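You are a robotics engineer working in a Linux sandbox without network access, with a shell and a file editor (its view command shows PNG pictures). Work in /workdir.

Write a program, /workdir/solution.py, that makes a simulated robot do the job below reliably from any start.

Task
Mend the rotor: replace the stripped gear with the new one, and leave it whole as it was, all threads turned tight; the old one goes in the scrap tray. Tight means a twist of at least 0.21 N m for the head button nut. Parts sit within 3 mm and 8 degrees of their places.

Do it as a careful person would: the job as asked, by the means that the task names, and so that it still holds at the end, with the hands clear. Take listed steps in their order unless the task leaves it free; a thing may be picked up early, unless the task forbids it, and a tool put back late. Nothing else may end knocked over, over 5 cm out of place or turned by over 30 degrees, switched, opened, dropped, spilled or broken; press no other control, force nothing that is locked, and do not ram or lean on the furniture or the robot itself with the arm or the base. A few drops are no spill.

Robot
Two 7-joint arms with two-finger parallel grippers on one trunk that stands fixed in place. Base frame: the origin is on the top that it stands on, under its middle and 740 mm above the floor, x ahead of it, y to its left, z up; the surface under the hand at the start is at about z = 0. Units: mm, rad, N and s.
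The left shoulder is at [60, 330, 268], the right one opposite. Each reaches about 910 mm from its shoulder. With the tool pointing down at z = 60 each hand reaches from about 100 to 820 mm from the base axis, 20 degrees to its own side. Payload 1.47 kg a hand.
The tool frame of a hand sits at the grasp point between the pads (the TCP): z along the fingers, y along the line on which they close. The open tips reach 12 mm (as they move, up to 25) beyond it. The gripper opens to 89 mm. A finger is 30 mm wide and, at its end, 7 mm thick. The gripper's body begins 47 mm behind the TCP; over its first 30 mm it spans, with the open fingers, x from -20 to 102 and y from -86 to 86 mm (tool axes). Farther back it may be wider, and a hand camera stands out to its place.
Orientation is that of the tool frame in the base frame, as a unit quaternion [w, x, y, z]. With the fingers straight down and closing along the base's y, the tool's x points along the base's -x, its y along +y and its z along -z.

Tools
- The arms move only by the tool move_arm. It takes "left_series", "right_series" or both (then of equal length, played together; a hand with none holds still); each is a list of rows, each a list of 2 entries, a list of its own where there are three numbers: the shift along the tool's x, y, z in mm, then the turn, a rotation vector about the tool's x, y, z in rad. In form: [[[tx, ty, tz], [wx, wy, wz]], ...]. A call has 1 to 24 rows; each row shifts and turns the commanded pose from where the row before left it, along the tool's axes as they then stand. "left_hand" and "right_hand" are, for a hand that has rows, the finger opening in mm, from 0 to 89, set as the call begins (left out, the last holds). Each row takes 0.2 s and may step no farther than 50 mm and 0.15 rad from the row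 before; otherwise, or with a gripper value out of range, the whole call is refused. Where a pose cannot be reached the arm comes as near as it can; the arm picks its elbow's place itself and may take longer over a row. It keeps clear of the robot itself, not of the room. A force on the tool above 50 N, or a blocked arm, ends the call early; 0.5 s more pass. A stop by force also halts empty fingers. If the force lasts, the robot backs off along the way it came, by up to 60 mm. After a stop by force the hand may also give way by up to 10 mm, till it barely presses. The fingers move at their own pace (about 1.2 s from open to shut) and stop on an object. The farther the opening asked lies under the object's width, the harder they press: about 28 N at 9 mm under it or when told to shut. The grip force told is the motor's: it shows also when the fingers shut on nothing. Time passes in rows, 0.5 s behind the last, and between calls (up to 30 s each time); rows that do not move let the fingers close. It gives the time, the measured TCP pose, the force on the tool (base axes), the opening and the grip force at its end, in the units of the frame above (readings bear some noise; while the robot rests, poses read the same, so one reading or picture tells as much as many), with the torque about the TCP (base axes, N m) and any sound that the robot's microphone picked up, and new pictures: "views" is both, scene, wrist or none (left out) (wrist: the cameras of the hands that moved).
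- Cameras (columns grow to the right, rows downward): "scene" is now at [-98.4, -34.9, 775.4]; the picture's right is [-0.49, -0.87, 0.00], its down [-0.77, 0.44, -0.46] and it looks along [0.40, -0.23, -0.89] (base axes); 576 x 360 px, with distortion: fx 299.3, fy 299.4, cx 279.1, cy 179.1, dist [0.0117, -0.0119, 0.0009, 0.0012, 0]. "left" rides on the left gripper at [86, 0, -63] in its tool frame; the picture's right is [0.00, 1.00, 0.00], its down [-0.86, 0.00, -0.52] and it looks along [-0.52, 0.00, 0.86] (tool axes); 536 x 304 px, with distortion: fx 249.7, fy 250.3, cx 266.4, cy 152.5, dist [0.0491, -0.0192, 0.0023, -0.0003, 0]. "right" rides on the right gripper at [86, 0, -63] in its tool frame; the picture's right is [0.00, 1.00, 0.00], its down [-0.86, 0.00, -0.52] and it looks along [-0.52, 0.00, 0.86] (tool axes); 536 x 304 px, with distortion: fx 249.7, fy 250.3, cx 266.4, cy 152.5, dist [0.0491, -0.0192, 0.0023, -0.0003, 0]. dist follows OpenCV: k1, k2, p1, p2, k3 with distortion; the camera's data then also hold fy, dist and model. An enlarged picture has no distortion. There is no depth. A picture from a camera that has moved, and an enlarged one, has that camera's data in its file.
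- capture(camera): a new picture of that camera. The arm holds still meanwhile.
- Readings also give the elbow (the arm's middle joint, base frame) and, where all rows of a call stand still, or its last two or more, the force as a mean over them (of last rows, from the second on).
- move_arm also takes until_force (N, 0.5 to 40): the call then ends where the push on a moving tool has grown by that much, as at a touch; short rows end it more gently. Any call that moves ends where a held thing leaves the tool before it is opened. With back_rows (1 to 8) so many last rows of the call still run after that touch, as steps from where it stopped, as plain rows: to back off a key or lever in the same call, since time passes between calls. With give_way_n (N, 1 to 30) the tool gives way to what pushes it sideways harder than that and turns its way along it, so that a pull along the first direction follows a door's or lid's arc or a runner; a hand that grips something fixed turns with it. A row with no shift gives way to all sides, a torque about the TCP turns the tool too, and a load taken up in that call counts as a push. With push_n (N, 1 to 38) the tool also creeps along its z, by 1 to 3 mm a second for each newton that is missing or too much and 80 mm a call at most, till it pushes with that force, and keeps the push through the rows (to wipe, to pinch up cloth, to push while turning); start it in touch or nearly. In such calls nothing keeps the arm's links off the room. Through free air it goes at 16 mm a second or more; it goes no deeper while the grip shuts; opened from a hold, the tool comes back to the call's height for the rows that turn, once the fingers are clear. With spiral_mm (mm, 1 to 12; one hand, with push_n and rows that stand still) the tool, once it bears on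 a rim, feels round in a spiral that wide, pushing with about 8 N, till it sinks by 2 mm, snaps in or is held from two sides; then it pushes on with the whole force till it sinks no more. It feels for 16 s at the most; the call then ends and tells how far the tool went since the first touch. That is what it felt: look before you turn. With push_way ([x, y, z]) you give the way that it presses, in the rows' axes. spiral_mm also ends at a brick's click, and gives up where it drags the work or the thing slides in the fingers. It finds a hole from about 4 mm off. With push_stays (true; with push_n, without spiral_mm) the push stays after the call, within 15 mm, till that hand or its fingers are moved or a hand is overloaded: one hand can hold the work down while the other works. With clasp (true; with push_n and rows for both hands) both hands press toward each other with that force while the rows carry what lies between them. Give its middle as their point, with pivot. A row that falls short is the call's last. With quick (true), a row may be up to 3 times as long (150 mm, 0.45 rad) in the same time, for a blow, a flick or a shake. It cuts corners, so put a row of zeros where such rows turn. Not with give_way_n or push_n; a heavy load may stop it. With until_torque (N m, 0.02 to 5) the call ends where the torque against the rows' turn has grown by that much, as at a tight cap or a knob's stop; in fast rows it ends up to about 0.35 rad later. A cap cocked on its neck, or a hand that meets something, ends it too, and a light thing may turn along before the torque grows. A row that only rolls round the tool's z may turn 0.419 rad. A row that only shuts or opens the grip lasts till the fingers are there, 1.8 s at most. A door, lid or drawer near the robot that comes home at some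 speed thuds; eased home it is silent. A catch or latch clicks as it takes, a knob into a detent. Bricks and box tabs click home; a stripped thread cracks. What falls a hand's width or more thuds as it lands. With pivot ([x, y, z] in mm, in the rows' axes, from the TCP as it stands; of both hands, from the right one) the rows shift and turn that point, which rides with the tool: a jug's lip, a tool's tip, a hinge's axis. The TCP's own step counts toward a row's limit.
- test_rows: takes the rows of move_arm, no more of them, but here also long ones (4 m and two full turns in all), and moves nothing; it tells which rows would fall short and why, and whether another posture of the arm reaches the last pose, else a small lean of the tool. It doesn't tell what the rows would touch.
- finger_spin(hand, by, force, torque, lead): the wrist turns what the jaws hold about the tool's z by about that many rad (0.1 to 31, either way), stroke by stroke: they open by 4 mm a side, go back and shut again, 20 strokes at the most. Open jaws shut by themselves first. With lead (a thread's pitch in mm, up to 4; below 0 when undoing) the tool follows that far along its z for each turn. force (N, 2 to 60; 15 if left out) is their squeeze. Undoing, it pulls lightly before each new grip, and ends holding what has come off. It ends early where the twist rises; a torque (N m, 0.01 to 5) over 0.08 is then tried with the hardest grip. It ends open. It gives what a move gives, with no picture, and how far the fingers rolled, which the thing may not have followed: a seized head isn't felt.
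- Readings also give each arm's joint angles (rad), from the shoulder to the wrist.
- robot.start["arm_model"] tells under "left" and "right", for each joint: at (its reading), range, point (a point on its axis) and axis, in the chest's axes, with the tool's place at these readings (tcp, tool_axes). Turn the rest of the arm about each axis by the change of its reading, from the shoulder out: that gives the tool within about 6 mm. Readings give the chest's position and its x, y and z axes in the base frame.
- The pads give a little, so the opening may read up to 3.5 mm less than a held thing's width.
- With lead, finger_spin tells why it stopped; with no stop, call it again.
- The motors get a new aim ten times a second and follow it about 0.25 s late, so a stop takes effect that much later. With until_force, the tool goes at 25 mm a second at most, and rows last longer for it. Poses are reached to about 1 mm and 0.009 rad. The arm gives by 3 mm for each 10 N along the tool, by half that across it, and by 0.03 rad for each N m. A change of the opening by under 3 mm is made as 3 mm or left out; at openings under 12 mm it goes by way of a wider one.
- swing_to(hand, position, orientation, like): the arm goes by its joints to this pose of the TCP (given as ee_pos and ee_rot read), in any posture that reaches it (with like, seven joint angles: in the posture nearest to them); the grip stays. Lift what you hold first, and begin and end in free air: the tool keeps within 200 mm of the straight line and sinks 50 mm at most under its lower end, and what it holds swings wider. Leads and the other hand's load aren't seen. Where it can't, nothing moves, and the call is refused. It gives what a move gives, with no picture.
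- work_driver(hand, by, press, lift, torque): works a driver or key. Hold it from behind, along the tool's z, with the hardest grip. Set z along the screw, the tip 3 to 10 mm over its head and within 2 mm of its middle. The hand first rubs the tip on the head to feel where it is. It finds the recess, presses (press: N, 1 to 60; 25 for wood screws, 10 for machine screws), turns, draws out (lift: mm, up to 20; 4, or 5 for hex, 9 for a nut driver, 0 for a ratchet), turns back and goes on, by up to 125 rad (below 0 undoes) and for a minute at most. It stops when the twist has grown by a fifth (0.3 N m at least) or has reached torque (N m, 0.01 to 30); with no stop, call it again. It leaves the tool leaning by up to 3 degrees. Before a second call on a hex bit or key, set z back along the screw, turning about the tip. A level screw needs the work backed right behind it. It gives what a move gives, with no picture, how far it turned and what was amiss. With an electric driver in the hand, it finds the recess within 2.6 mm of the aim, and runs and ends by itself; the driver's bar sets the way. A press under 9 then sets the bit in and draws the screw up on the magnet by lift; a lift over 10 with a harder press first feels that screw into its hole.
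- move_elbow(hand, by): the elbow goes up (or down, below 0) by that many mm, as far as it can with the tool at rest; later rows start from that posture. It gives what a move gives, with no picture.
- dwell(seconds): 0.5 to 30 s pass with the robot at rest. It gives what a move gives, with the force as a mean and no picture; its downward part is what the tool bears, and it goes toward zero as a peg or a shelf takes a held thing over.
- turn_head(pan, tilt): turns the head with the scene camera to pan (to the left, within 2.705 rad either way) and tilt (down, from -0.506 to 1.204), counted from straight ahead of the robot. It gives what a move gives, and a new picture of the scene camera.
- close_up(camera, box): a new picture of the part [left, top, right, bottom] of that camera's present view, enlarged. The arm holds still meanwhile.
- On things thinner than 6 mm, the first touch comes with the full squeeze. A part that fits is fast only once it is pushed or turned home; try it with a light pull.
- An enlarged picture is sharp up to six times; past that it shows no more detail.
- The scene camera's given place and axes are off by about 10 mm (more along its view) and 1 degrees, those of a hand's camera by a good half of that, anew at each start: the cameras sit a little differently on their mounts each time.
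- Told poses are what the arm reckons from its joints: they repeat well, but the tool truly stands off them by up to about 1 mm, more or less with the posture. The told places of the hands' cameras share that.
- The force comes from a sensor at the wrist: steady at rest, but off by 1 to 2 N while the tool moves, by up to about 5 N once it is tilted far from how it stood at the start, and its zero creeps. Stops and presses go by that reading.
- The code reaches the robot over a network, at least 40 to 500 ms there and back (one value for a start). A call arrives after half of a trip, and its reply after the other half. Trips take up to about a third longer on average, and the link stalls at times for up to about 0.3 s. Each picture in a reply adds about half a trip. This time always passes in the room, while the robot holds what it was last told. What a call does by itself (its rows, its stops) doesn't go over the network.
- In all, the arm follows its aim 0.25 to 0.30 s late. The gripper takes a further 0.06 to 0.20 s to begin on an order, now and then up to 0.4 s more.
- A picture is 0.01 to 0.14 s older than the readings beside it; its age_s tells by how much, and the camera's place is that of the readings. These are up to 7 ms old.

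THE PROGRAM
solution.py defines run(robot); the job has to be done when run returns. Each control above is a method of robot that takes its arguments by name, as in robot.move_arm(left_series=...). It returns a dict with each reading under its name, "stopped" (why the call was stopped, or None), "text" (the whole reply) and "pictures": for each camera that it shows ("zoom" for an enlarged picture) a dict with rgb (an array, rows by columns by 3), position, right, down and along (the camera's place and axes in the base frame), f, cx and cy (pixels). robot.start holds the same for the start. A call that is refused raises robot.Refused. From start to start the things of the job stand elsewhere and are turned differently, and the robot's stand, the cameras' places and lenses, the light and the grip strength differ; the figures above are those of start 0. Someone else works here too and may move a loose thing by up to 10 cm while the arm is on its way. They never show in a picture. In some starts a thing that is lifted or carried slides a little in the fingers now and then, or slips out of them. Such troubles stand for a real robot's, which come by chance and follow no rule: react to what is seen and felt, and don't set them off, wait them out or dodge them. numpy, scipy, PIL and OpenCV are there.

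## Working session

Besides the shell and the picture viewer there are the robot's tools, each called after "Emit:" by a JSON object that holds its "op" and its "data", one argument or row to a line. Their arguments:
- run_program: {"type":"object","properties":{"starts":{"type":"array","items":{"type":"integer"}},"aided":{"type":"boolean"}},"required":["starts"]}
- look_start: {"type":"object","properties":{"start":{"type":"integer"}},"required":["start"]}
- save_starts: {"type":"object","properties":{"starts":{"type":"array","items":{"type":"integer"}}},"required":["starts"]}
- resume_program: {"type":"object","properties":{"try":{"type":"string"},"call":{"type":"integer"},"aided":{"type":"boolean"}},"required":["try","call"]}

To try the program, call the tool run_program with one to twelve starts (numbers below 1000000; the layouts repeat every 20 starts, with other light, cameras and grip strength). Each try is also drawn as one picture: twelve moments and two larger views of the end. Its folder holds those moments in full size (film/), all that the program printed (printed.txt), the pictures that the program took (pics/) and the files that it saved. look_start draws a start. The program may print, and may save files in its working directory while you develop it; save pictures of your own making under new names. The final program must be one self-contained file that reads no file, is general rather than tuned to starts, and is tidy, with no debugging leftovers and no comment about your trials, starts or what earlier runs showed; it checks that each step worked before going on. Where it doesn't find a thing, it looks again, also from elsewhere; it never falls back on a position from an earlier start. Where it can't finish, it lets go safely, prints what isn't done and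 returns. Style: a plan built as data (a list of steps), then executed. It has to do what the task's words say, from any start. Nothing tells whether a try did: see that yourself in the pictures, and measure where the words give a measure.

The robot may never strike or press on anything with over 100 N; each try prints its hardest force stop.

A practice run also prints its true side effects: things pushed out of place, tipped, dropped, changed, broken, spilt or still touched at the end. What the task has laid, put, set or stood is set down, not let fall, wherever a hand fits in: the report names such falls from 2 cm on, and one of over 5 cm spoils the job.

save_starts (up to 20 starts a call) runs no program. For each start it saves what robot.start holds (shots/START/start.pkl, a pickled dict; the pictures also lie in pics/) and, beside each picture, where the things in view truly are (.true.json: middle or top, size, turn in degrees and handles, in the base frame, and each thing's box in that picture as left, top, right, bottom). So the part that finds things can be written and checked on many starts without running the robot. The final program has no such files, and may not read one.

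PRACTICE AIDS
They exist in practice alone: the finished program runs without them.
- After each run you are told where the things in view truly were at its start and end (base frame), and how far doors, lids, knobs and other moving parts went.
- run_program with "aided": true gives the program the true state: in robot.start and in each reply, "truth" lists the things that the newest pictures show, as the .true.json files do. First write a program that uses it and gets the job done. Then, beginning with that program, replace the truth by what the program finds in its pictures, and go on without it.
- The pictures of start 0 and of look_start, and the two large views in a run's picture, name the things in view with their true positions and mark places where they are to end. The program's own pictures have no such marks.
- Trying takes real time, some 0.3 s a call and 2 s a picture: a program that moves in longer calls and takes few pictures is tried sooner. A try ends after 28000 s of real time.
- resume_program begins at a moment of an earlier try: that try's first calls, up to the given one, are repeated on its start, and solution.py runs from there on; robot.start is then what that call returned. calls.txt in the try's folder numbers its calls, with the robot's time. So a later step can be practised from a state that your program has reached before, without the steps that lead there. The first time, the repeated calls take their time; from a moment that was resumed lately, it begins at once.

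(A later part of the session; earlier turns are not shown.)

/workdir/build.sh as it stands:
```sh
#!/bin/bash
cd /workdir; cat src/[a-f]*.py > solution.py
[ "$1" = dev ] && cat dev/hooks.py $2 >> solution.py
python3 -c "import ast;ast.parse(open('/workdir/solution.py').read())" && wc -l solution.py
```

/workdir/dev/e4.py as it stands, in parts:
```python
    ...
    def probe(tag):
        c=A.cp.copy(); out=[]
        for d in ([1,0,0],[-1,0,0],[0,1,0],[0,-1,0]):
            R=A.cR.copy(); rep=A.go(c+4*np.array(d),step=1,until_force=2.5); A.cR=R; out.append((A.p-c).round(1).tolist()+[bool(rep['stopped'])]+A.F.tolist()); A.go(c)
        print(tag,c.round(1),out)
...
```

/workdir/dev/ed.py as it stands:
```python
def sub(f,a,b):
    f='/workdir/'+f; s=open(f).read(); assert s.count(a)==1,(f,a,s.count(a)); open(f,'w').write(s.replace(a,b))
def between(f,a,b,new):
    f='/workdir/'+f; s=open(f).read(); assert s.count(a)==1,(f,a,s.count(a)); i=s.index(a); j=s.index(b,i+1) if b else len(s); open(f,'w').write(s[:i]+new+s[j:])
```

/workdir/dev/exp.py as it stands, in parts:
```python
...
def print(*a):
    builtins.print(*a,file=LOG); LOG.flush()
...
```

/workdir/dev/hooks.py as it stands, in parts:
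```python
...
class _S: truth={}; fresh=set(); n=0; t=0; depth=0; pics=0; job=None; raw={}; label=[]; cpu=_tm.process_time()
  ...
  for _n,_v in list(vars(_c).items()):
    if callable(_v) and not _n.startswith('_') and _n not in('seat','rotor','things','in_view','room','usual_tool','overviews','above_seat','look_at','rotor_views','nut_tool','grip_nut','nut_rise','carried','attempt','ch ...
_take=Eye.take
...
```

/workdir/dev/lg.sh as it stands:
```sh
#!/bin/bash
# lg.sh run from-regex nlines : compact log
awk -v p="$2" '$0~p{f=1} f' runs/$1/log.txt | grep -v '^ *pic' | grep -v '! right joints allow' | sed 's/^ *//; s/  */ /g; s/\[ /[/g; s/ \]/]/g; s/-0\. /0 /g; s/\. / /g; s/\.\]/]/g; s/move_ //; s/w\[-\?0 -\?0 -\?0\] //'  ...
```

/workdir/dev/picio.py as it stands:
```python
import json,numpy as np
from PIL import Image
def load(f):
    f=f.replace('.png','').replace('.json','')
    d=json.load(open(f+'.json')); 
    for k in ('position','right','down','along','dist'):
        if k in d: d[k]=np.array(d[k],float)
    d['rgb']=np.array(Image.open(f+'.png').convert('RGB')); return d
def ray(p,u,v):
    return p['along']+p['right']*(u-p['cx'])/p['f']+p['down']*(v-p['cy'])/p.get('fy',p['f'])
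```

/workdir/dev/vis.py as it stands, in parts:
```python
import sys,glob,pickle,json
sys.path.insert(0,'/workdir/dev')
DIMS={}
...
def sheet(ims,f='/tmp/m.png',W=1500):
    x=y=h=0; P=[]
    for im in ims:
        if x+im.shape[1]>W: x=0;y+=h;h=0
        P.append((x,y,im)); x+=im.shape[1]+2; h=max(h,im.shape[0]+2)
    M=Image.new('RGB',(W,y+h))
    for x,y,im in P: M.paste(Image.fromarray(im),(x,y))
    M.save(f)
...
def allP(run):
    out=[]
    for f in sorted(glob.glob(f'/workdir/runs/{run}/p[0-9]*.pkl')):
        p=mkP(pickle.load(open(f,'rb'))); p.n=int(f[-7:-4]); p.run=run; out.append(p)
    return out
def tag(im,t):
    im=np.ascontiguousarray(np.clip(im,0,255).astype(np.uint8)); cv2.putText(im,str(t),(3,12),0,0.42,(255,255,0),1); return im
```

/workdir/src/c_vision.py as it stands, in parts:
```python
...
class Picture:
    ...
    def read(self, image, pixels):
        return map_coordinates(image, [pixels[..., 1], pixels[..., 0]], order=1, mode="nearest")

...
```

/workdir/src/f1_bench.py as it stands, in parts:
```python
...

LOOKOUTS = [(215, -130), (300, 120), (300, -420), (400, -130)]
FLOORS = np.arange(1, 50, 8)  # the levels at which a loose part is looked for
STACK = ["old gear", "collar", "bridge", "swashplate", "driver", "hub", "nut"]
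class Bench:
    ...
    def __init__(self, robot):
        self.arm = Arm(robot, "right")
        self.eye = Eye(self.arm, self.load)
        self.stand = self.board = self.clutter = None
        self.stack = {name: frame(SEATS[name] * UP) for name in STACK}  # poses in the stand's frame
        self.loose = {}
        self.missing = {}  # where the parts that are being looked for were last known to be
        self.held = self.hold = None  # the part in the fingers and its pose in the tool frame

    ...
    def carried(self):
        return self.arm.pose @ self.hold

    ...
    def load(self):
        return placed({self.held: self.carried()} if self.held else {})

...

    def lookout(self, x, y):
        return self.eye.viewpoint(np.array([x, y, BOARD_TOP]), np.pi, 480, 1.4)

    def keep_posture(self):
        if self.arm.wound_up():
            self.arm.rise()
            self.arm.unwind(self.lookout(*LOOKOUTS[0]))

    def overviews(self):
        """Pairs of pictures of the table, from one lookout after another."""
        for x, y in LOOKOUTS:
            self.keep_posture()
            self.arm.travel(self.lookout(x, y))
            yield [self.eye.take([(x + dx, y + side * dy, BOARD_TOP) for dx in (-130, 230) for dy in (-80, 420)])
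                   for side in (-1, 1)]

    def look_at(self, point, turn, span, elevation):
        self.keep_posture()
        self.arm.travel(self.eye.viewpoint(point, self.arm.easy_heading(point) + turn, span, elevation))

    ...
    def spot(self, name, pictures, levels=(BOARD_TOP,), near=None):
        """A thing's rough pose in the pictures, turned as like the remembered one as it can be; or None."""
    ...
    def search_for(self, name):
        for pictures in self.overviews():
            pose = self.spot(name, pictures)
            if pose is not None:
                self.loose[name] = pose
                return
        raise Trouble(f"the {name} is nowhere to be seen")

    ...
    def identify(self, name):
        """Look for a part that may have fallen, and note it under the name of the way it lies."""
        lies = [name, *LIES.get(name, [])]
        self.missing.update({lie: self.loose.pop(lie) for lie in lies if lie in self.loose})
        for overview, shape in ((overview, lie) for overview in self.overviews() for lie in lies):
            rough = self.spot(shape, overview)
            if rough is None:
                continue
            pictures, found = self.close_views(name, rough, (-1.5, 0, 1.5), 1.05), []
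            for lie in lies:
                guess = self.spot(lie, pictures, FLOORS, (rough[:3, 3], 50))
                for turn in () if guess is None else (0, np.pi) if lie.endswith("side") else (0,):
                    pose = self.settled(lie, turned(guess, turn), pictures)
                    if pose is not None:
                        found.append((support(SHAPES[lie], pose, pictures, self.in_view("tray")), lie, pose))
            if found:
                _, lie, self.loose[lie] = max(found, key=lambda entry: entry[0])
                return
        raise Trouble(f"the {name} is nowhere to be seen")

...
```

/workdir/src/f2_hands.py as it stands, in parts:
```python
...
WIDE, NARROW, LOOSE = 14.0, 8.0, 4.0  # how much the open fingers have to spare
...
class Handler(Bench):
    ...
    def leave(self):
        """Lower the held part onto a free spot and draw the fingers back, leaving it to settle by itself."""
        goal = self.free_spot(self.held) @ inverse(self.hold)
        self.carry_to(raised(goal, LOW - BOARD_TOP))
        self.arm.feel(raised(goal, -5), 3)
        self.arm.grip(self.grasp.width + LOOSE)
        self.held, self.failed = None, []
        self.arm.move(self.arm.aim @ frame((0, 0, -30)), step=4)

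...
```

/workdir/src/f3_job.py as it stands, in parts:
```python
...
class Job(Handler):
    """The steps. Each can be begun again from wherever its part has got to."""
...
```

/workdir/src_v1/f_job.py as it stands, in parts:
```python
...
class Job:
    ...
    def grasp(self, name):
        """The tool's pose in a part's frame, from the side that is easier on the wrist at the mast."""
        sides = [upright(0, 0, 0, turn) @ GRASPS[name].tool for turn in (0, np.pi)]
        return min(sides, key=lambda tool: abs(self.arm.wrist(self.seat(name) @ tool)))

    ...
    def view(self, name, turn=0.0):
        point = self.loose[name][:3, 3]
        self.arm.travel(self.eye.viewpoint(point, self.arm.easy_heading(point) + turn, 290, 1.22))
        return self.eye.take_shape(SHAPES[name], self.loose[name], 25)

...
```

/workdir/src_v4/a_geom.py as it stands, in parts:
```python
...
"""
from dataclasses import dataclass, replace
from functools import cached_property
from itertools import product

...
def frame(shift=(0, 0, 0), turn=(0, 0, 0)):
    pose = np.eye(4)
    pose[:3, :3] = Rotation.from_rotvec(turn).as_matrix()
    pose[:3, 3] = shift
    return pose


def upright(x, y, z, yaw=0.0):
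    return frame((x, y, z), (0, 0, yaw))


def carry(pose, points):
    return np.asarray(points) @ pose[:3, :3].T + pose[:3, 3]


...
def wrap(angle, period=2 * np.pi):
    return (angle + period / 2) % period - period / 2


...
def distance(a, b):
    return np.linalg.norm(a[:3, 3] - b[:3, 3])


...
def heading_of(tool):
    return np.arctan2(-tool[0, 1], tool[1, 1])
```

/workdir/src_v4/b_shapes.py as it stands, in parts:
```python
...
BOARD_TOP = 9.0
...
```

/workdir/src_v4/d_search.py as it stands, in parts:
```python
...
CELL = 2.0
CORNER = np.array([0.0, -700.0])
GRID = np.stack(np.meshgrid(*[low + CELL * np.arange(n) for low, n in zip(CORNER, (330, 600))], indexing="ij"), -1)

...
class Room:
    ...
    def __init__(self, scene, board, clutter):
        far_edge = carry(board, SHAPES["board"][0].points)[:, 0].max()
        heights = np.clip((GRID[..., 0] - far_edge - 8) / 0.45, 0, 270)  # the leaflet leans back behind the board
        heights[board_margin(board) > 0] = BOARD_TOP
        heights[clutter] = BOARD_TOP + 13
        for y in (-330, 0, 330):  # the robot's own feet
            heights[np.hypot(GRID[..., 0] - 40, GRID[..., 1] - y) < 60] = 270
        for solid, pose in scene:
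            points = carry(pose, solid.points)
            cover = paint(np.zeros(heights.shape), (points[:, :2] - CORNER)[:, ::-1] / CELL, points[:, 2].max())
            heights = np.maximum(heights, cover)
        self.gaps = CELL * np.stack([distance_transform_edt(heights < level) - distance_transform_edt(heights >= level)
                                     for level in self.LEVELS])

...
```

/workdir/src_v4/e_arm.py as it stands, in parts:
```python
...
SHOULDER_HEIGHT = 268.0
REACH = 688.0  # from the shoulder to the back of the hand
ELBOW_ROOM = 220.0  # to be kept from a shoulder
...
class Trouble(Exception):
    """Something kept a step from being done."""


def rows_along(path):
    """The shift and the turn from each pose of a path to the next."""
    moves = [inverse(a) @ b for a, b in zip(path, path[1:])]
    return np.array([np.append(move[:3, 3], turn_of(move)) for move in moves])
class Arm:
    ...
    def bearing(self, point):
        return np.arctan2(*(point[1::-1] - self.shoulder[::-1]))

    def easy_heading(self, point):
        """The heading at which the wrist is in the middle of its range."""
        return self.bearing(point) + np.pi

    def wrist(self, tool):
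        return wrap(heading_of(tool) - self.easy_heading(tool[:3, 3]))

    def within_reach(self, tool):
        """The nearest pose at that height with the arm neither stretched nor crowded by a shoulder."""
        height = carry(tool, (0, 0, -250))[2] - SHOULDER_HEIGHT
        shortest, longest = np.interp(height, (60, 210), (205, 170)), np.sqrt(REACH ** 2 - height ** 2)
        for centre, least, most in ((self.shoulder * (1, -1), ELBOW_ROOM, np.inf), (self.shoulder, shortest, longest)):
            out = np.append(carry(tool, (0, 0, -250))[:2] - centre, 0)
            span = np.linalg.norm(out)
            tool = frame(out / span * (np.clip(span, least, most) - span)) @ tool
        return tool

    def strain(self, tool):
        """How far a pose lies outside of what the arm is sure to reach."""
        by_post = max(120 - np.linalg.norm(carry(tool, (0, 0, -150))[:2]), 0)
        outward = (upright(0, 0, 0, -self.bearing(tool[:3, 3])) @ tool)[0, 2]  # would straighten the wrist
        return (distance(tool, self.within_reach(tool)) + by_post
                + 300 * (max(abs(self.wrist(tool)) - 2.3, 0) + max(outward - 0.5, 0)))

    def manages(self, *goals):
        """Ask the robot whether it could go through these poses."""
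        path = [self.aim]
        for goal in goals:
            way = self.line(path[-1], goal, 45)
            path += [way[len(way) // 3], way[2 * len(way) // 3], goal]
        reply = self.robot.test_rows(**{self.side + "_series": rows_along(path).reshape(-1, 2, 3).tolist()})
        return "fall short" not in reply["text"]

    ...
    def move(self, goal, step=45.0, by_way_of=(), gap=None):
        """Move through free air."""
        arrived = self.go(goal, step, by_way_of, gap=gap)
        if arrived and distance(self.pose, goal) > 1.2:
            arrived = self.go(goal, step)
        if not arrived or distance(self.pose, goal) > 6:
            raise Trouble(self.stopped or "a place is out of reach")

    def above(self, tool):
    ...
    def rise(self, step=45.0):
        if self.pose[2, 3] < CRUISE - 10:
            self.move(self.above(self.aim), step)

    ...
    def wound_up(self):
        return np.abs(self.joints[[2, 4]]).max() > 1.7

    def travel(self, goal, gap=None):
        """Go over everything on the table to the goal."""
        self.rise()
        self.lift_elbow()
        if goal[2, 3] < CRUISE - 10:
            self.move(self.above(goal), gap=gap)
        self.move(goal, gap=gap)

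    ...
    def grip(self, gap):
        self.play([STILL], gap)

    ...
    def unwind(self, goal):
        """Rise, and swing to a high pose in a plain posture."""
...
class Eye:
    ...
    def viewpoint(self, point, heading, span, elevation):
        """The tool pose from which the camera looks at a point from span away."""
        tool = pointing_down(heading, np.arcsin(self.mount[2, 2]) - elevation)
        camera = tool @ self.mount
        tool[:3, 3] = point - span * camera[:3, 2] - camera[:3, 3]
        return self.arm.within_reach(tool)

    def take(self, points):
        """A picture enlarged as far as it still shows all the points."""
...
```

```bash
cd /workdir && cat > /tmp/e3.py <<'EOF'
import sys; sys.path.insert(0,'/workdir/dev')
from ed import *
A='src/a_geom.py'; B='src/f1_bench.py'; H='src/f2_hands.py'; J='src/f3_job.py'; D='src/d_search.py'
sub(A,"from itertools import product","from itertools import cycle, product")
sub(D,"CORNER = np.array([0.0, -700.0])","CORNER = np.array([-60.0, -700.0])")
sub(D,"zip(CORNER, (330, 600))","zip(CORNER, (360, 600))")
sub(D,"""        for y in (-330, 0, 330):  # the robot's own feet
            heights[np.hypot(GRID[..., 0] - 40, GRID[..., 1] - y) < 60] = 270
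""","""        for foot in ((60, -330), (0, 0), (60, 330)):  # the robot's own
            heights[np.linalg.norm(GRID - foot, axis=-1) < 65] = 270
""")
sub(B,"LOOKOUTS = [(215, -130), (300, 120), (300, -420), (400, -130)]\n",
"""# Points of the table to look at from high up, each with the elevation of the view.
LOOKOUTS = [(215, -130, 1.4), (130, 40, 1.1), (300, 120, 1.4), (300, -420, 1.4), (130, -300, 1.1), (320, -130, 1.2)]
""")
sub(B,"""        self.held = self.hold = None  #""","""        self.shifts = cycle((0, 60, -60))  # so that a search is not repeated from the very same places
        self.held = self.hold = None  #""")
sub(B,"""    def lookout(self, x, y):
        return self.eye.viewpoint(np.array([x, y, BOARD_TOP]), np.pi, 480, 1.4)
""","""    def lookout(self, x, y, elevation):
        return self.eye.viewpoint(np.array([x, y, BOARD_TOP]), np.pi, 480, elevation)
""")
between(B,"    def overviews(self):","    def look_at","""    def overviews(self, near=()):
        \"\"\"Pictures of the table from one place after another: first of the surroundings of some poses, then of all.\"\"\"
        for pose, turn in product(near, (-0.7, 0.7)):
            x, y = pose[:2, 3]
            self.look_at(np.array([x, y, BOARD_TOP]), turn, 400, 1.22)
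            yield [self.eye.take([(x + dx, y + dy, BOARD_TOP) for dx in (-140, 140) for dy in (-140, 140)])]
        for x, y, elevation in np.add(LOOKOUTS, (0, next(self.shifts), 0)):
            self.keep_posture()
            self.arm.travel(self.lookout(x, y, elevation))
            yield [self.eye.take([(x + dx, y + side * dy, BOARD_TOP) for dx in (-130, 230) for dy in (-80, 420)])
                   for side in (-1, 1)]

""")
sub(B,"""        for pictures in self.overviews():
            pose = self.spot(name, pictures)
            if pose is not None:
                self.loose[name] = pose
                return
""","""        for pictures in self.overviews([self.loose[name]] if name in self.loose else []):
            pose = self.spot(name, pictures)
            if pose is not None:
                self.loose[name] = pose
                return
""")
sub(B,"""        self.missing.update({lie: self.loose.pop(lie) for lie in lies if lie in self.loose})
        for overview, shape in ((overview, lie) for overview in self.overviews() for lie in lies):
""","""        last = {lie: self.loose.pop(lie) for lie in lies if lie in self.loose}
        self.missing.update(last)
        for overview, shape in ((overview, lie) for overview in self.overviews(last.values()) for lie in lies):
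""")
sub(H,"""        self.arm.grip(self.grasp.width + LOOSE)
        self.held, self.failed = None, []
""","""        self.arm.grip(self.grasp.width + LOOSE)
        self.loose[self.held], self.held, self.failed = self.carried(), None, []
""")
EOF
python3 /tmp/e3.py && cat > dev/x_res.py <<'EOF'

# ---- dev experiment: resume with the state saved beside a picture
def resume(run, pic, first, held=None):
    def go(robot):
        d=_pk.load(open(f'/workdir/runs/{run}/p{pic:03d}.pkl','rb')); job=Job(robot); _S.job=job
        for k,v in d['state'].items(): setattr(job,k,v)
        job.eye.lens.mount=d['mount']; job.eye.lens.gains=d['gains']; job.clutter=np.zeros(GRID.shape[:2],bool)
        return job
    return go
EOF
cat dev/x_collar.py | head -40
```

```text
def _run(robot):
    arm=Arm(robot,"right")
    def attempt(rel,wait=0,side=0,to=10):
        arm.play([STILL],35)
        robot.capture(camera='right')
        T=_S.truth['collar']; x,y=T[:2,3]; y0=_S.raw['collar']['yaw']
        e=arm.easy_heading(T[:3,3]); h=e+wrap(np.radians(y0+rel)-e,np.pi/2)
        goal=upright(x,y,9+4.8,h)@pointing_down(0,np.radians(32))@frame((-9,side,-tip_reach(21)))
        arm.move(raised(goal,30)); arm.feel(goal,5)
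        r=robot.move_arm(right_series=[[[0,0,0],[0,0,0]]],right_hand=to); g1=r['right_finger_gap'],r['right_grasp_force']; g2=''
        if wait: r=robot.move_arm(right_series=[[[0,0,0],[0,0,0]]]*wait); g2=r['right_finger_gap'],r['right_grasp_force']
        arm.go(raised(arm.aim,20),step=10); held=arm.squeezing; g3=arm.gap; t=_S.raw['collar']
        if held: arm.feel(raised(goal,-2),3)
        arm.grip(35); arm.move(raised(goal,30))
        print(rel,side,g1,g2,held,g3,t['yaw']-y0,t['tilt'],t['foot_top_z'][0])
    for rel in (11,12,13,14,16,29,31,32,33,57,58,59,61,62,63,74,76,77,78,79,12,13,14,31): attempt(rel,side=[0,1.2,-1.2][rel%3])
```

```bash
cd /workdir && rm dev/x_res.py && cat > dev/mkres.py <<'EOF'
"""mkres.py RUN PIC 'python lines using job' : dev build that goes on from the state saved beside a picture"""
import sys,pickle,base64,subprocess
run,pic,body=sys.argv[1],int(sys.argv[2]),sys.argv[3]
d=pickle.load(open(f'/workdir/runs/{run}/p{pic:03d}.pkl','rb'))
blob=base64.b64encode(pickle.dumps({k:d[k] for k in('state','mount','gains')})).decode()
open('/workdir/dev/x_res.py','w').write(f'''
import base64 as _b64
def _run(robot):
    d=_pk.loads(_b64.b64decode("{blob}")); job=Job(robot); _S.job=job
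    for k,v in d['state'].items(): setattr(job,k,v)
    job.eye.lens.mount=d['mount']; job.eye.lens.gains=d['gains']; job.clutter=np.zeros(GRID.shape[:2],bool)
'''+''.join('    '+l+'\n' for l in body.split('\n')))
subprocess.run(['/workdir/build.sh','dev','dev/x_res.py'])
EOF
python3 dev/mkres.py 033_start11 43 "job.recover('new gear')
print(job.attempt('mount','new gear'))
for o in job.overviews(): pass"
```

```text
1748 solution.py
```

Emit:
{"op": "resume_program", "data": {
  "try": "033_start11",
  "call": 224,
  "aided": true
}}

```text
start 11: the program ran to its end; ended at 475 s after 0 calls; force stops 0; side effects: none; picture: runs/034_start11/film.png
truly, at the start (base frame, mm): mast stand middle [305.0, -140.0, 88.0], turned -85.0 degrees; tail drive gear middle [305.0, -140.0, 39.0], turned -85.0 degrees; new gear middle [140.0, 61.0, 19.0], turned 170.0 degrees; bearing bridge middle [317.0, -139.0, 96.0], turned -85.0 degrees; swashplate middle [317.0, -139.0, 105.0], turned -85.0 degrees; swash driver middle [305.0, -140.0, 124.0], turned -85.0 degrees; rotor hub middle [305.0, -140.0, 145.0], turned -85.0 degrees; head button nut middle [305.0, -140.0, 163.0], turned -85.0 degrees; stripped gear middle [305.0, -140.0, 54.0], turned -85.0 degrees; scrap top [320.0, -400.0, 13.0], turned -90.0 degrees; scrap tray middle [320.0, -400.0, 22.0], turned -90.0 degrees; rotor leaflet middle [557.0, -134.0, 133.0], turned -90.0 degrees; grey kit board middle [290.0, -140.0, 11.0], turned -90.0 degrees
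truly, at the end (base frame, mm): mast stand middle [305.0, -140.0, 88.0], turned -85.0 degrees; tail drive gear middle [305.0, -140.0, 39.0], turned -90.0 degrees; new gear middle [61.0, 95.0, 11.0], turned 172.0 degrees; shaft collar middle [401.0, -28.0, 16.0], turned 41.0 degrees; bearing bridge middle [193.0, -82.0, 26.0], turned -90.0 degrees; swashplate middle [311.0, 18.0, 21.0], turned -27.0 degrees; swash driver middle [335.0, 140.0, 16.0], turned -135.0 degrees; rotor hub middle [389.0, 62.0, 19.0], turned -105.0 degrees; head button nut middle [377.0, 164.0, 17.0], turned -46.0 degrees; stripped gear middle [320.0, -400.0, 24.0], turned -140.0 degrees; scrap top [320.0, -400.0, 13.0], turned -90.0 degrees; grey kit board middle [290.0, -140.0, 11.0], turned -90.0 degrees
                                                                                                       ~~~^^^^^^^
  File "solution.py", line 1403, in __init__
    super().__init__(robot)
    ~~~~~~~~~~~~~~~~^^^^^^^
  File "solution.py", line 1103, in __init__
    super().__init__(robot)
    ~~~~~~~~~~~~~~~~^^^^^^^
  File "solution.py", line 813, in __init__
    self.eye = Eye(self.arm, self.load)
               ~~~^^^^^^^^^^^^^^^^^^^^^
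  File "solution.py", line 771, in __init__
    data = arm.robot.start["pictures"][arm.side]
           ~~~~~~~~~~~~~~~~~~~~~~~~~~~^^^^^^^^^^
KeyError: 'right'

t 0 calls 0 pics 0
```

```bash
cd /workdir && python3 - <<'EOF'
s=open('dev/mkres.py').read()
s=s.replace('''    d=_pk.loads(_b64''','''    robot.start={{**robot.start,**robot.move_arm(right_series=[[[0,0,0],[0,0,0]]],views='wrist')}}
    d=_pk.loads(_b64''')
open('dev/mkres.py','w').write(s)
EOF
python3 dev/mkres.py 033_start11 43 "job.recover('new gear')
print(job.attempt('mount','new gear'))
for o in job.overviews(): pass"
```

```text
1749 solution.py
```

Emit:
{"op": "resume_program", "data": {
  "try": "033_start11",
  "call": 224,
  "aided": true
}}

```text
start 11: the program ran to its end; ended at 503 s after 18 calls; force stops 0; side effects: none; picture: runs/035_start11/film.png
truly, at the start (base frame, mm): mast stand middle [305.0, -140.0, 88.0], turned -85.0 degrees; tail drive gear middle [305.0, -140.0, 39.0], turned -85.0 degrees; new gear middle [140.0, 61.0, 19.0], turned 170.0 degrees; bearing bridge middle [317.0, -139.0, 96.0], turned -85.0 degrees; swashplate middle [317.0, -139.0, 105.0], turned -85.0 degrees; swash driver middle [305.0, -140.0, 124.0], turned -85.0 degrees; rotor hub middle [305.0, -140.0, 145.0], turned -85.0 degrees; head button nut middle [305.0, -140.0, 163.0], turned -85.0 degrees; stripped gear middle [305.0, -140.0, 54.0], turned -85.0 degrees; scrap top [320.0, -400.0, 13.0], turned -90.0 degrees; scrap tray middle [320.0, -400.0, 22.0], turned -90.0 degrees; rotor leaflet middle [557.0, -134.0, 133.0], turned -90.0 degrees; grey kit board middle [290.0, -140.0, 11.0], turned -90.0 degrees
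truly, at the end (base frame, mm): mast stand middle [305.0, -140.0, 88.0], turned -85.0 degrees; tail drive gear middle [305.0, -140.0, 39.0], turned -90.0 degrees; new gear middle [61.0, 95.0, 11.0], turned 172.0 degrees; shaft collar middle [401.0, -28.0, 16.0], turned 41.0 degrees; bearing bridge middle [193.0, -82.0, 26.0], turned -90.0 degrees; swashplate middle [311.0, 18.0, 21.0], turned -27.0 degrees; swash driver middle [335.0, 140.0, 16.0], turned -135.0 degrees; rotor hub middle [389.0, 62.0, 19.0], turned -105.0 degrees; stripped gear middle [320.0, -400.0, 24.0], turned -140.0 degrees; grey kit board middle [290.0, -140.0, 11.0], turned -90.0 degrees; sunscreen middle [-35.0, 485.0, 41.0], turned -100.0 degrees; field tray middle [95.0, 530.0, 15.0], turned 0.0 degrees
views
    self.look_at(pose[:3, 3], turn, 325, elevation)
    ~~~~~~~~~~~~^^^^^^^^^^^^^^^^^^^^^^^^^^^^^^^^^^^
  File "solution.py", line 862, in look_at
    self.arm.travel(self.eye.viewpoint(point, self.arm.easy_heading(point) + turn, span, elevation))
    ~~~~~~~~~~~~~~~^^^^^^^^^^^^^^^^^^^^^^^^^^^^^^^^^^^^^^^^^^^^^^^^^^^^^^^^^^^^^^^^^^^^^^^^^^^^^^^^^
  File "solution.py", line 735, in travel
    self.move(goal, gap=gap)
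    ~~~~~~~~~^^^^^^^^^^^^^^^
  File "solution.py", line 711, in move
    raise Trouble(self.stopped or "a place is out of reach")
<run_path>.Trouble: a place is out of reach

t 502.4 calls 18 pics 4
```

```bash
cd /workdir && dev/lg.sh 035_start11 "> identify" 40 260
```

```text
> identify new gear
#8 t490.4 n8 d[151.4 -164.3 -23.2] w[-0.13 0.12 0.99] p[192.8,100.9,306.3] F[-0.3,1.1,-0.1] Mz-0.02 gap42.1/0.1 q[0.8,-0.2,0.5,2.1,0.0,1.1,0.6] 
#9 t490.4 close_up 
~ driver [335 140 9 -135] tilt 0
> spot new gear
fit 9s/1p agree 1.00 d[-0.5 -0.6 -2] w[0 0 3.1] -> [64.1 97.2 7 51.8 0]
fit 9s/1p agree 0.17 d[-4.4 -2.7 0.1] w[0 0 -0.8] -> [74.1 318.6 9.1 8.9 0]
fit 9s/1p agree 0.26 d[1.2 0 -0.4] w[0 0 2.5] -> [94.8 92.9 8.6 51.2 0]
< spot [64.1 97.2 7 51.8 0] 
#10 t493.0 n6 d[-54.3 -20.8 60.3] w[-0.06 -0.17 0.6] p[140.5,100.4,239.6] F[-0.5,0.5,-0.5] Mz0.0 gap42.1/0.1 q[0.8,-0.1,0.6,2.1,0.1,1.1,1.3] 
#11 t494.0 n1 d[0 -0.4 -0] p[140.6,100.9,240.1] F[-0.6,0.5,-0.2] Mz0.01 gap42.1/0.0 q[0.8,-0.1,0.6,2.1,0.1,1.1,1.3] 
#12 t495.0 n1 d[-0.4 0 16] p[140.6,101.4,224.4] F[-0.5,0.8,-0.2] Mz0.01 gap42.1/0.0 q[0.8,-0.1,0.6,2.2,0.1,1.1,1.3] 
#13 t495.0 close_up 
#14 t496.4 n1 d[0.4 0 -16] p[141.2,101.8,240.0] F[-0.3,0.6,-0.4] Mz0.01 gap42.1/0.1 q[0.8,-0.1,0.6,2.1,0.1,1.1,1.3] 
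#15 t499.4 n11 d[-41.1 -55 -0.9] w[0.03 0 -1.5] p[70.1,114.8,240.1] F[-0.6,0.5,-0.3] Mz0.01 gap42.1/0.1 q[0.9,-0.1,0.6,2.1,0.1,1.1,-0.0] 
! right hand out of reach, approached as far as the arm can: row 11 (row 11: the arm would meet the other arm; short by 4.0 mm and 0.07 rad)
#16 t500.4 n1 d[0 -2.5 0] w[0 0 -0.07] p[70.3,114.8,240.1] F[-0.4,0.7,-0.3] Mz0.01 gap42.1/0.0 q[0.9,-0.1,0.6,2.1,0.1,1.1,-0.0] 
! right hand out of reach, approached as far as the arm can: row 1 (row 1: the arm would meet the other arm; short by 2.0 mm and 0.07 rad)
#17 t501.4 n1 d[-0.3 -2.6 16] w[0 0 -0.06] p[70.3,114.8,240.1] F[-0.4,0.7,-0.2] Mz0.01 gap42.1/0.0 q[0.9,-0.1,0.6,2.1,0.1,1.1,-0.0] 
! right hand out of reach, approached as far as the arm can: row 1 (row 1: the arm would meet the other arm; short by 16.0 mm and 0.07 rad)
#18 t502.4 n1 d[0.1 -2.6 15.3] w[0 0 -0.06] p[70.3,114.8,240.1] F[-0.3,0.6,-0.3] Mz-0.01 gap42.1/0.1 q[0.9,-0.1,0.6,2.1,0.1,1.1,-0.0] 
! right hand out of reach, approached as far as the arm can: row 1 (row 1: the arm would meet the other arm; short by 16.0 mm and 0.07 rad)
RAISED Trouble('a place is out of reach')
RAISED Trouble('a place is out of reach')
Traceback (most recent call last):
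File "solution.py", line 1736, in run
try: _run(_Proxy(robot))
~~~~^^^^^^^^^^^^^^^
File "solution.py", line 1747, in _run
job.recover('new gear')
~~~~~~~~~~~^^^^^^^^^^^^
File "solution.py", line 1702, in g
try: r=f(s,*a,**k)
~^^^^^^^^^^
File "solution.py", line 1574, in recover
self.identify(name)
~~~~~~~~~~~~~^^^^^^
File "solution.py", line 1702, in g
try: r=f(s,*a,**k)
~^^^^^^^^^^
```

```bash
cd /workdir && python3 dev/mkres.py 033_start11 43 "import re
arm=job.arm; arm.rise(); arm.lift_elbow(); out=[]
def ok(goal):
    path=[arm.aim]
    for g in (arm.above(goal), goal):
        way=arm.line(path[-1],g,45); path+=[way[len(way)//3],way[2*len(way)//3],g]
    t=robot.r.test_rows(right_series=rows_along(path).reshape(-1,2,3).tolist())['text']
    return 'fall short' not in t, t
rng=np.random.default_rng(1)
for k in range(900):
    z,dip=((236,-11),(45,0),(45,32))[k%3]
    p=np.array([rng.uniform(20,200),rng.uniform(-120,260),z])
    if np.hypot(*p[:2])<70 or np.hypot(p[0]-60,p[1]-330)<90: continue
    g=frame(p)@pointing_down(arm.easy_heading(p)+rng.uniform(-2,2),np.radians(dip))
    a,t=ok(g); out.append((g,dip,a,t))
_pk.dump(out,open('probe.pkl','wb'))"
```

```text
1762 solution.py
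```

Emit:
{"op": "resume_program", "data": {
  "try": "033_start11",
  "call": 224,
  "aided": true
}}

```text
start 11: the program ran to its end; ended at 708 s after 822 calls; force stops 0; side effects: none; picture: runs/036_start11/film.png
truly, at the start (base frame, mm): mast stand middle [305.0, -140.0, 88.0], turned -85.0 degrees; tail drive gear middle [305.0, -140.0, 39.0], turned -85.0 degrees; new gear middle [140.0, 61.0, 19.0], turned 170.0 degrees; bearing bridge middle [317.0, -139.0, 96.0], turned -85.0 degrees; swashplate middle [317.0, -139.0, 105.0], turned -85.0 degrees; swash driver middle [305.0, -140.0, 124.0], turned -85.0 degrees; rotor hub middle [305.0, -140.0, 145.0], turned -85.0 degrees; head button nut middle [305.0, -140.0, 163.0], turned -85.0 degrees; stripped gear middle [305.0, -140.0, 54.0], turned -85.0 degrees; scrap top [320.0, -400.0, 13.0], turned -90.0 degrees; scrap tray middle [320.0, -400.0, 22.0], turned -90.0 degrees; rotor leaflet middle [557.0, -134.0, 133.0], turned -90.0 degrees; grey kit board middle [290.0, -140.0, 11.0], turned -90.0 degrees
truly, at the end (base frame, mm): mast stand middle [305.0, -140.0, 88.0], turned -85.0 degrees; tail drive gear middle [305.0, -140.0, 39.0], turned -90.0 degrees; new gear middle [61.0, 95.0, 11.0], turned 172.0 degrees; shaft collar middle [401.0, -28.0, 16.0], turned 41.0 degrees; bearing bridge middle [193.0, -82.0, 26.0], turned -90.0 degrees; swashplate middle [311.0, 18.0, 21.0], turned -27.0 degrees; rotor hub middle [389.0, 62.0, 19.0], turned -105.0 degrees; stripped gear middle [320.0, -400.0, 24.0], turned -140.0 degrees; scrap top [320.0, -400.0, 13.0], turned -90.0 degrees; grey kit board middle [290.0, -140.0, 11.0], turned -90.0 degrees; field tray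 middle [95.0, 530.0, 15.0], turned 0.0 degrees
t 477.9 calls 2 pics 0
```

```bash
cd /workdir && cat > /tmp/pr.py <<'EOF'
import sys,re,collections; sys.path.insert(0,'/workdir/dev')
from vis import *
out=pickle.load(open('/workdir/runs/036_start11/probe.pkl','rb'))
why=collections.Counter()
R=[]
for g,dip,a,t in out:
    m=re.findall(r'would meet ([a-z\' ]+)|(limit|out of reach|too far)',t)
    w='ok' if a else (m[0][0] or m[0][1]) if m else t[:80]
    why[(dip,w)]+=1
    cam=carry(g,(100,0,-70))[:2]; wr=carry(g,(0,0,-250))[:2]; b=carry(g,(0,0,-150))[:2]; tcp=g[:2,3]
    o=np.array([60,330])
    R.append((dip,w,*[round(np.linalg.norm(x)) for x in (cam-o,wr-o,b-o,tcp-o,cam,wr,b,tcp)],*wr.round(),round(wrap(heading_of(g)-np.arctan2(tcp[1]+330,tcp[0]-60)-np.pi),1)))
for k,v in sorted(why.items()): print(k,v)
print([t for g,d,a,t in out if not a][0][:500])
pickle.dump(R,open('/tmp/R.pkl','wb'))
import matplotlib; matplotlib.use('Agg'); import matplotlib.pyplot as plt
EOF
python3 /tmp/pr.py
```

```text
(-11, 'ok') 211
(-11, 'the other arm') 68
(0, 'ok') 194
(0, 'the other arm') 55
(0, "the robot's body") 24
(32, 'ok') 145
(32, 'the other arm') 76
(32, "the robot's body") 47
right hand would fall short: row 5, 6 (row 5: the arm would meet the other arm; short by 39.0 mm and 0.0 rad; no clear posture reaches the last pose from here)Traceback (most recent call last):
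  File "/tmp/pr.py", line 16, in <module>
    import matplotlib; matplotlib.use('Agg'); import matplotlib.pyplot as plt
    ^^^^^^^^^^^^^^^^^
ModuleNotFoundError: No module named 'matplotlib'
```

```bash
cd /workdir && cat > /tmp/pr2.py <<'EOF'
import pickle,numpy as np,itertools
R=pickle.load(open('/tmp/R.pkl','rb'))
names='camO wrO bO tcpO camP wrP bP tcpP wx wy wrist'.split()
for dip in (-11,0,32):
    rr=[r for r in R if r[0]==dip]; X=np.array([r[2:] for r in rr],float); w=np.array([r[1] for r in rr])
    oth=w=='the other arm'; body=w=="the robot's body"; ok=w=='ok'
    print('dip',dip)
    for c,wv in ((0,0),(140,200),(150,220),(160,220),(160,240),(170,220),(180,240),(170,250)):
        free=(X[:,0]>c)&(X[:,1]>wv); print('  other',c,wv,'bad passed',(oth&free).sum(),'of',oth.sum(),'good refused',(ok&~free).sum(),'of',ok.sum())
    print('  left', X[oth&(X[:,0]>160)&(X[:,1]>220)].astype(int).tolist()[:8])
    if body.any():
      for c,b,wv in ((0,120,0),(90,120,0),(100,120,100),(100,130,120),(0,120,120),(0,140,0)):
        free=(X[:,4]>c)&(X[:,6]>b)&(X[:,5]>wv); print('  post',c,b,wv,'bad passed',(body&free).sum(),'of',body.sum(),'good refused',(ok&~free).sum())
      print('  left', X[body&(X[:,6]>120)].astype(int).tolist()[:12])
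EOF
python3 /tmp/pr2.py
```

```text
dip -11
  other 0 0 bad passed 68 of 68 good refused 0 of 211
  other 140 200 bad passed 5 of 68 good refused 31 of 211
  other 150 220 bad passed 2 of 68 good refused 40 of 211
  other 160 220 bad passed 1 of 68 good refused 47 of 211
  other 160 240 bad passed 0 of 68 good refused 53 of 211
  other 170 220 bad passed 1 of 68 good refused 49 of 211
  other 180 240 bad passed 0 of 68 good refused 61 of 211
  other 170 250 bad passed 0 of 68 good refused 58 of 211
  left [[190, 223, 213, 202, 188, 121, 124, 134, -14, 120, -1]]
dip 0
  other 0 0 bad passed 55 of 55 good refused 0 of 194
  other 140 200 bad passed 3 of 55 good refused 33 of 194
  other 150 220 bad passed 2 of 55 good refused 45 of 194
  other 160 220 bad passed 2 of 55 good refused 46 of 194
  other 160 240 bad passed 0 of 55 good refused 54 of 194
  other 170 220 bad passed 2 of 55 good refused 48 of 194
  other 180 240 bad passed 0 of 55 good refused 57 of 194
  other 170 250 bad passed 0 of 55 good refused 66 of 194
  left [[283, 236, 236, 236, 92, 103, 103, 103, 41, 95, 1], [268, 232, 232, 232, 100, 109, 109, 109, 48, 98, 1]]
  post 0 120 0 bad passed 3 of 24 good refused 44
  post 90 120 0 bad passed 3 of 24 good refused 59
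  post 100 120 100 bad passed 3 of 24 good refused 59
  post 100 130 120 bad passed 2 of 24 good refused 71
  post 0 120 120 bad passed 3 of 24 good refused 44
  post 0 140 0 bad passed 2 of 24 good refused 76
  left [[203, 133, 133, 133, 372, 289, 289, 289, 159, 241, -1], [186, 112, 112, 112, 380, 299, 299, 299, 148, 260, -1], [208, 229, 229, 229, 140, 124, 124, 124, 72, 101, 1]]
dip 32
  other 0 0 bad passed 76 of 76 good refused 0 of 145
  other 140 200 bad passed 16 of 76 good refused 19 of 145
  other 150 220 bad passed 11 of 76 good refused 25 of 145
  other 160 220 bad passed 11 of 76 good refused 25 of 145
  other 160 240 bad passed 8 of 76 good refused 39 of 145
  other 170 220 bad passed 11 of 76 good refused 25 of 145
  other 180 240 bad passed 8 of 76 good refused 39 of 145
  other 170 250 bad passed 6 of 76 good refused 44 of 145
  left [[234, 243, 202, 154, 228, 234, 208, 191, 195, 129, -1], [222, 231, 185, 126, 191, 193, 189, 210, -101, 164, 1], [323, 330, 297, 260, 97, 105, 70, 78, -97, 40, 1], [224, 223, 233, 267, 135, 144, 106, 89, -49, 135, 1], [306, 311, 287, 267, 52, 58, 49, 107, -45, 37, 1], [259, 263, 249, 247, 113, 120, 94, 105, -67, 99, 1], [258, 263, 245, 238, 77, 73, 101, 168, 3, 73, 2], [260, 263, 252, 256, 87, 91, 83, 124, -35, 84, 1]]
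  post 0 120 0 bad passed 18 of 47 good refused 14
  post 90 120 0 bad passed 18 of 47 good refused 15
  post 100 120 100 bad passed 18 of 47 good refused 18
  post 100 130 120 bad passed 16 of 47 good refused 21
  post 0 120 120 bad passed 18 of 47 good refused 20
  post 0 140 0 bad passed 11 of 47 good refused 22
  left [[263, 259, 282, 331, 179, 189, 139, 71, 164, 93, 0], [258, 261, 251, 256, 193, 203, 154, 88, 178, 97, -1], [483, 490, 457, 416, 155, 164, 123, 90, -91, -136, 1], [135, 128, 169, 239, 207, 217, 168, 102, 2, 217, 0], [102, 92, 144, 222, 233, 243, 193, 123, 43, 239, 0], [273, 268, 296, 350, 170, 179, 132, 77, 160, 82, 0], [298, 304, 278, 254, 158, 167, 124, 84, 161, 43, -1], [109, 114, 101, 129, 389, 400, 348, 273, 169, 362, 0], [186, 182, 208, 262, 166, 175, 131, 85, -31, 172, 0], [316, 322, 296, 273, 174, 184, 136, 77, 181, 32, -1], [200, 209, 163, 106, 343, 351, 314, 270, 251, 245, -1], [287, 292, 269, 253, 176, 185, 140, 89, 175, 61, -1]]
```

```bash
cd /workdir && cat > /tmp/e4.py <<'EOF'
import sys; sys.path.insert(0,'/workdir/dev')
from ed import *
A='src/a_geom.py'; B='src/f1_bench.py'; H='src/f2_hands.py'; J='src/f3_job.py'; D='src/d_search.py'; E='src/e_arm.py'
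sub(A,"from dataclasses import","from contextlib import suppress\nfrom dataclasses import")
sub(E,'''    """Something kept a step from being done."""
''','''    """Something kept a step from being done."""


class OutOfReach(Trouble):
    """The arm did not get all the way."""
''')
between(E,"    def within_reach","    def manages",'''    def within_reach(self, tool):
        """The nearest pose at that height with the arm neither stretched nor crowded by a shoulder or the trunk."""
        back, camera, other = (0, 0, -250), (100, 0, -70), self.shoulder * (1, -1)
        height = carry(tool, back)[2] - SHOULDER_HEIGHT
        shortest, longest = np.interp(height, (60, 210), (205, 170)), np.sqrt(REACH ** 2 - height ** 2)
        for point, centre, least, most in ((back, other, ELBOW_ROOM, np.inf), (camera, other, 150, np.inf),
                                           ((0, 0, -150), (0, 0), 120, np.inf), (back, self.shoulder, shortest, longest)):
            out = np.append(carry(tool, point)[:2] - centre, 0)
            span = np.linalg.norm(out)
            tool = frame(out / span * (np.clip(span, least, most) - span)) @ tool
        return tool

    def strain(self, tool):
        """How far a pose lies outside of what the arm is sure to reach."""
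        outward = (upright(0, 0, 0, -self.bearing(tool[:3, 3])) @ tool)[0, 2]  # would straighten the wrist
        return (distance(tool, self.within_reach(tool))
                + 300 * (max(abs(self.wrist(tool)) - 2.3, 0) + max(outward - 0.5, 0)))

''')
sub(E,'''        if not arrived or distance(self.pose, goal) > 6:
            raise Trouble(self.stopped or "a place is out of reach")
''','''        if not arrived:
            raise Trouble(self.stopped)
        if distance(self.pose, goal) > 6:
            raise OutOfReach("a place is out of reach")
''')
between(B,"    def keep_posture(self):","    def overviews",'''    def look_from(self, viewpoint):
        """Go to a viewpoint, or as near to it as the arm gets."""
        with suppress(OutOfReach):
            if self.arm.wound_up():
                self.arm.rise()
                self.arm.unwind(self.lookout(*LOOKOUTS[0]))
            self.arm.travel(viewpoint)

''')
sub(B,'''            self.keep_posture()
            self.arm.travel(self.lookout(x, y, elevation))
''','''            self.look_from(self.lookout(x, y, elevation))
''')
sub(B,'''        self.keep_posture()
        self.arm.travel(self.eye.viewpoint(point, self.arm.easy_heading(point) + turn, span, elevation))
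''','''        self.look_from(self.eye.viewpoint(point, self.arm.easy_heading(point) + turn, span, elevation))
''')
sub('dev/hooks.py',"'keep_posture')","'look_from')")
EOF
python3 /tmp/e4.py && python3 dev/mkres.py 033_start11 43 "job.recover('new gear')
print(job.attempt('mount','new gear'))
for k in range(3):
    for o in job.overviews(): pass"; awk 'length>120{print FILENAME":"FNR": "length": "$0}' src/*.py
```

```text
1759 solution.py
src/e_arm.py:56: 122:                                            ((0, 0, -150), (0, 0), 120, np.inf), (back, self.shoulder, shortest, longest)):
```

Emit:
{"op": "resume_program", "data": {
  "try": "033_start11",
  "call": 224,
  "aided": true
}}

```text
start 11: the program ran to its end; ended at 653 s after 132 calls; force stops 0; side effects: none; picture: runs/037_start11/film.png
truly, at the start (base frame, mm): mast stand middle [305.0, -140.0, 88.0], turned -85.0 degrees; tail drive gear middle [305.0, -140.0, 39.0], turned -85.0 degrees; new gear middle [140.0, 61.0, 19.0], turned 170.0 degrees; bearing bridge middle [317.0, -139.0, 96.0], turned -85.0 degrees; swashplate middle [317.0, -139.0, 105.0], turned -85.0 degrees; swash driver middle [305.0, -140.0, 124.0], turned -85.0 degrees; rotor hub middle [305.0, -140.0, 145.0], turned -85.0 degrees; head button nut middle [305.0, -140.0, 163.0], turned -85.0 degrees; stripped gear middle [305.0, -140.0, 54.0], turned -85.0 degrees; scrap top [320.0, -400.0, 13.0], turned -90.0 degrees; scrap tray middle [320.0, -400.0, 22.0], turned -90.0 degrees; rotor leaflet middle [557.0, -134.0, 133.0], turned -90.0 degrees; grey kit board middle [290.0, -140.0, 11.0], turned -90.0 degrees
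truly, at the end (base frame, mm): mast stand middle [305.0, -140.0, 88.0], turned -85.0 degrees; tail drive gear middle [305.0, -140.0, 39.0], turned -90.0 degrees; new gear middle [305.0, -139.0, 54.0], turned 155.0 degrees; shaft collar middle [401.0, -28.0, 16.0], turned 41.0 degrees; bearing bridge middle [193.0, -82.0, 26.0], turned -90.0 degrees; swashplate middle [311.0, 18.0, 21.0], turned -27.0 degrees; swash driver middle [335.0, 140.0, 16.0], turned -135.0 degrees; rotor hub middle [389.0, 62.0, 19.0], turned -105.0 degrees; head button nut middle [377.0, 164.0, 17.0], turned -46.0 degrees; stripped gear middle [320.0, -400.0, 24.0], turned -140.0 degrees; scrap top [320.0, -400.0, 13.0], turned -90.0 degrees; rotor leaflet middle [557.0, -134.0, 133.0], turned -90.0 degrees; grey kit board middle [290.0, -140.0, 11.0], turned -90.0 degrees; field tray middle [95.0, 530.0, 15.0], turned 0.0 degrees
True
t 651.6 calls 132 pics 54
```

```bash
cd /workdir && grep -c "out of reach, approached" runs/037_start11/log.txt; grep -B1 "would meet\|short by" runs/037_start11/log.txt | cut -c1-220 | head -20; cat > /tmp/v1.py <<'EOF'
import sys; sys.path.insert(0,'/workdir/dev')
from vis import *
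ps=allP('037_start11')[-36:]
sheet([tag(cv2.resize(p.rgb,None,fx=.6,fy=.6),f'{p.n}') for p in ps[:24]],W=1950)
EOF
python3 /tmp/v1.py
```

```text
15
     #33 t529.3 move_ n13 d[ -1.3 -52.5  -0.2] w[ 0.34 -0.   -1.77]  p[64.5,122.0,234.0] F[-0.1,0.8,-0.6] Mz0.01 gap42.1/0.0 q[1.4,-0.2,0.2,2.3,0.1,0.9,-0.1]  
           ! right hand out of reach, approached as far as the arm can: row 8 (row 8: the arm would meet the other arm; short by 4.0 mm and 0.122 rad)
     #34 t530.3 move_ n6 d[ 10.6 -24.3   1.8] w[ 0.16 -0.   -0.79]  p[64.6,122.0,234.1] F[-0.2,0.7,-0.6] Mz0.02 gap42.1/0.0 q[1.4,-0.2,0.2,2.3,0.1,0.9,-0.1]  
           ! right hand out of reach, approached as far as the arm can: row 1 (row 1: the arm would meet the other arm; short by 5.0 mm and 0.14 rad)
--
    #37 t533.7 move_ n15 d[-19.6  13.7  -4.1] w[ 0.23 -0.75  1.22] {'right_hand': 41.3} p[64.2,121.2,234.4] F[-0.1,0.7,-0.6] Mz0.02 gap42.1/0.0 q[1.4,-0.2,0.2,2.3,0.1,0.9,-0.1]  
          ! right hand out of reach, approached as far as the arm can: row 1 (row 1: the arm would meet the other arm; short by 2.0 mm and 0.087 rad)
```

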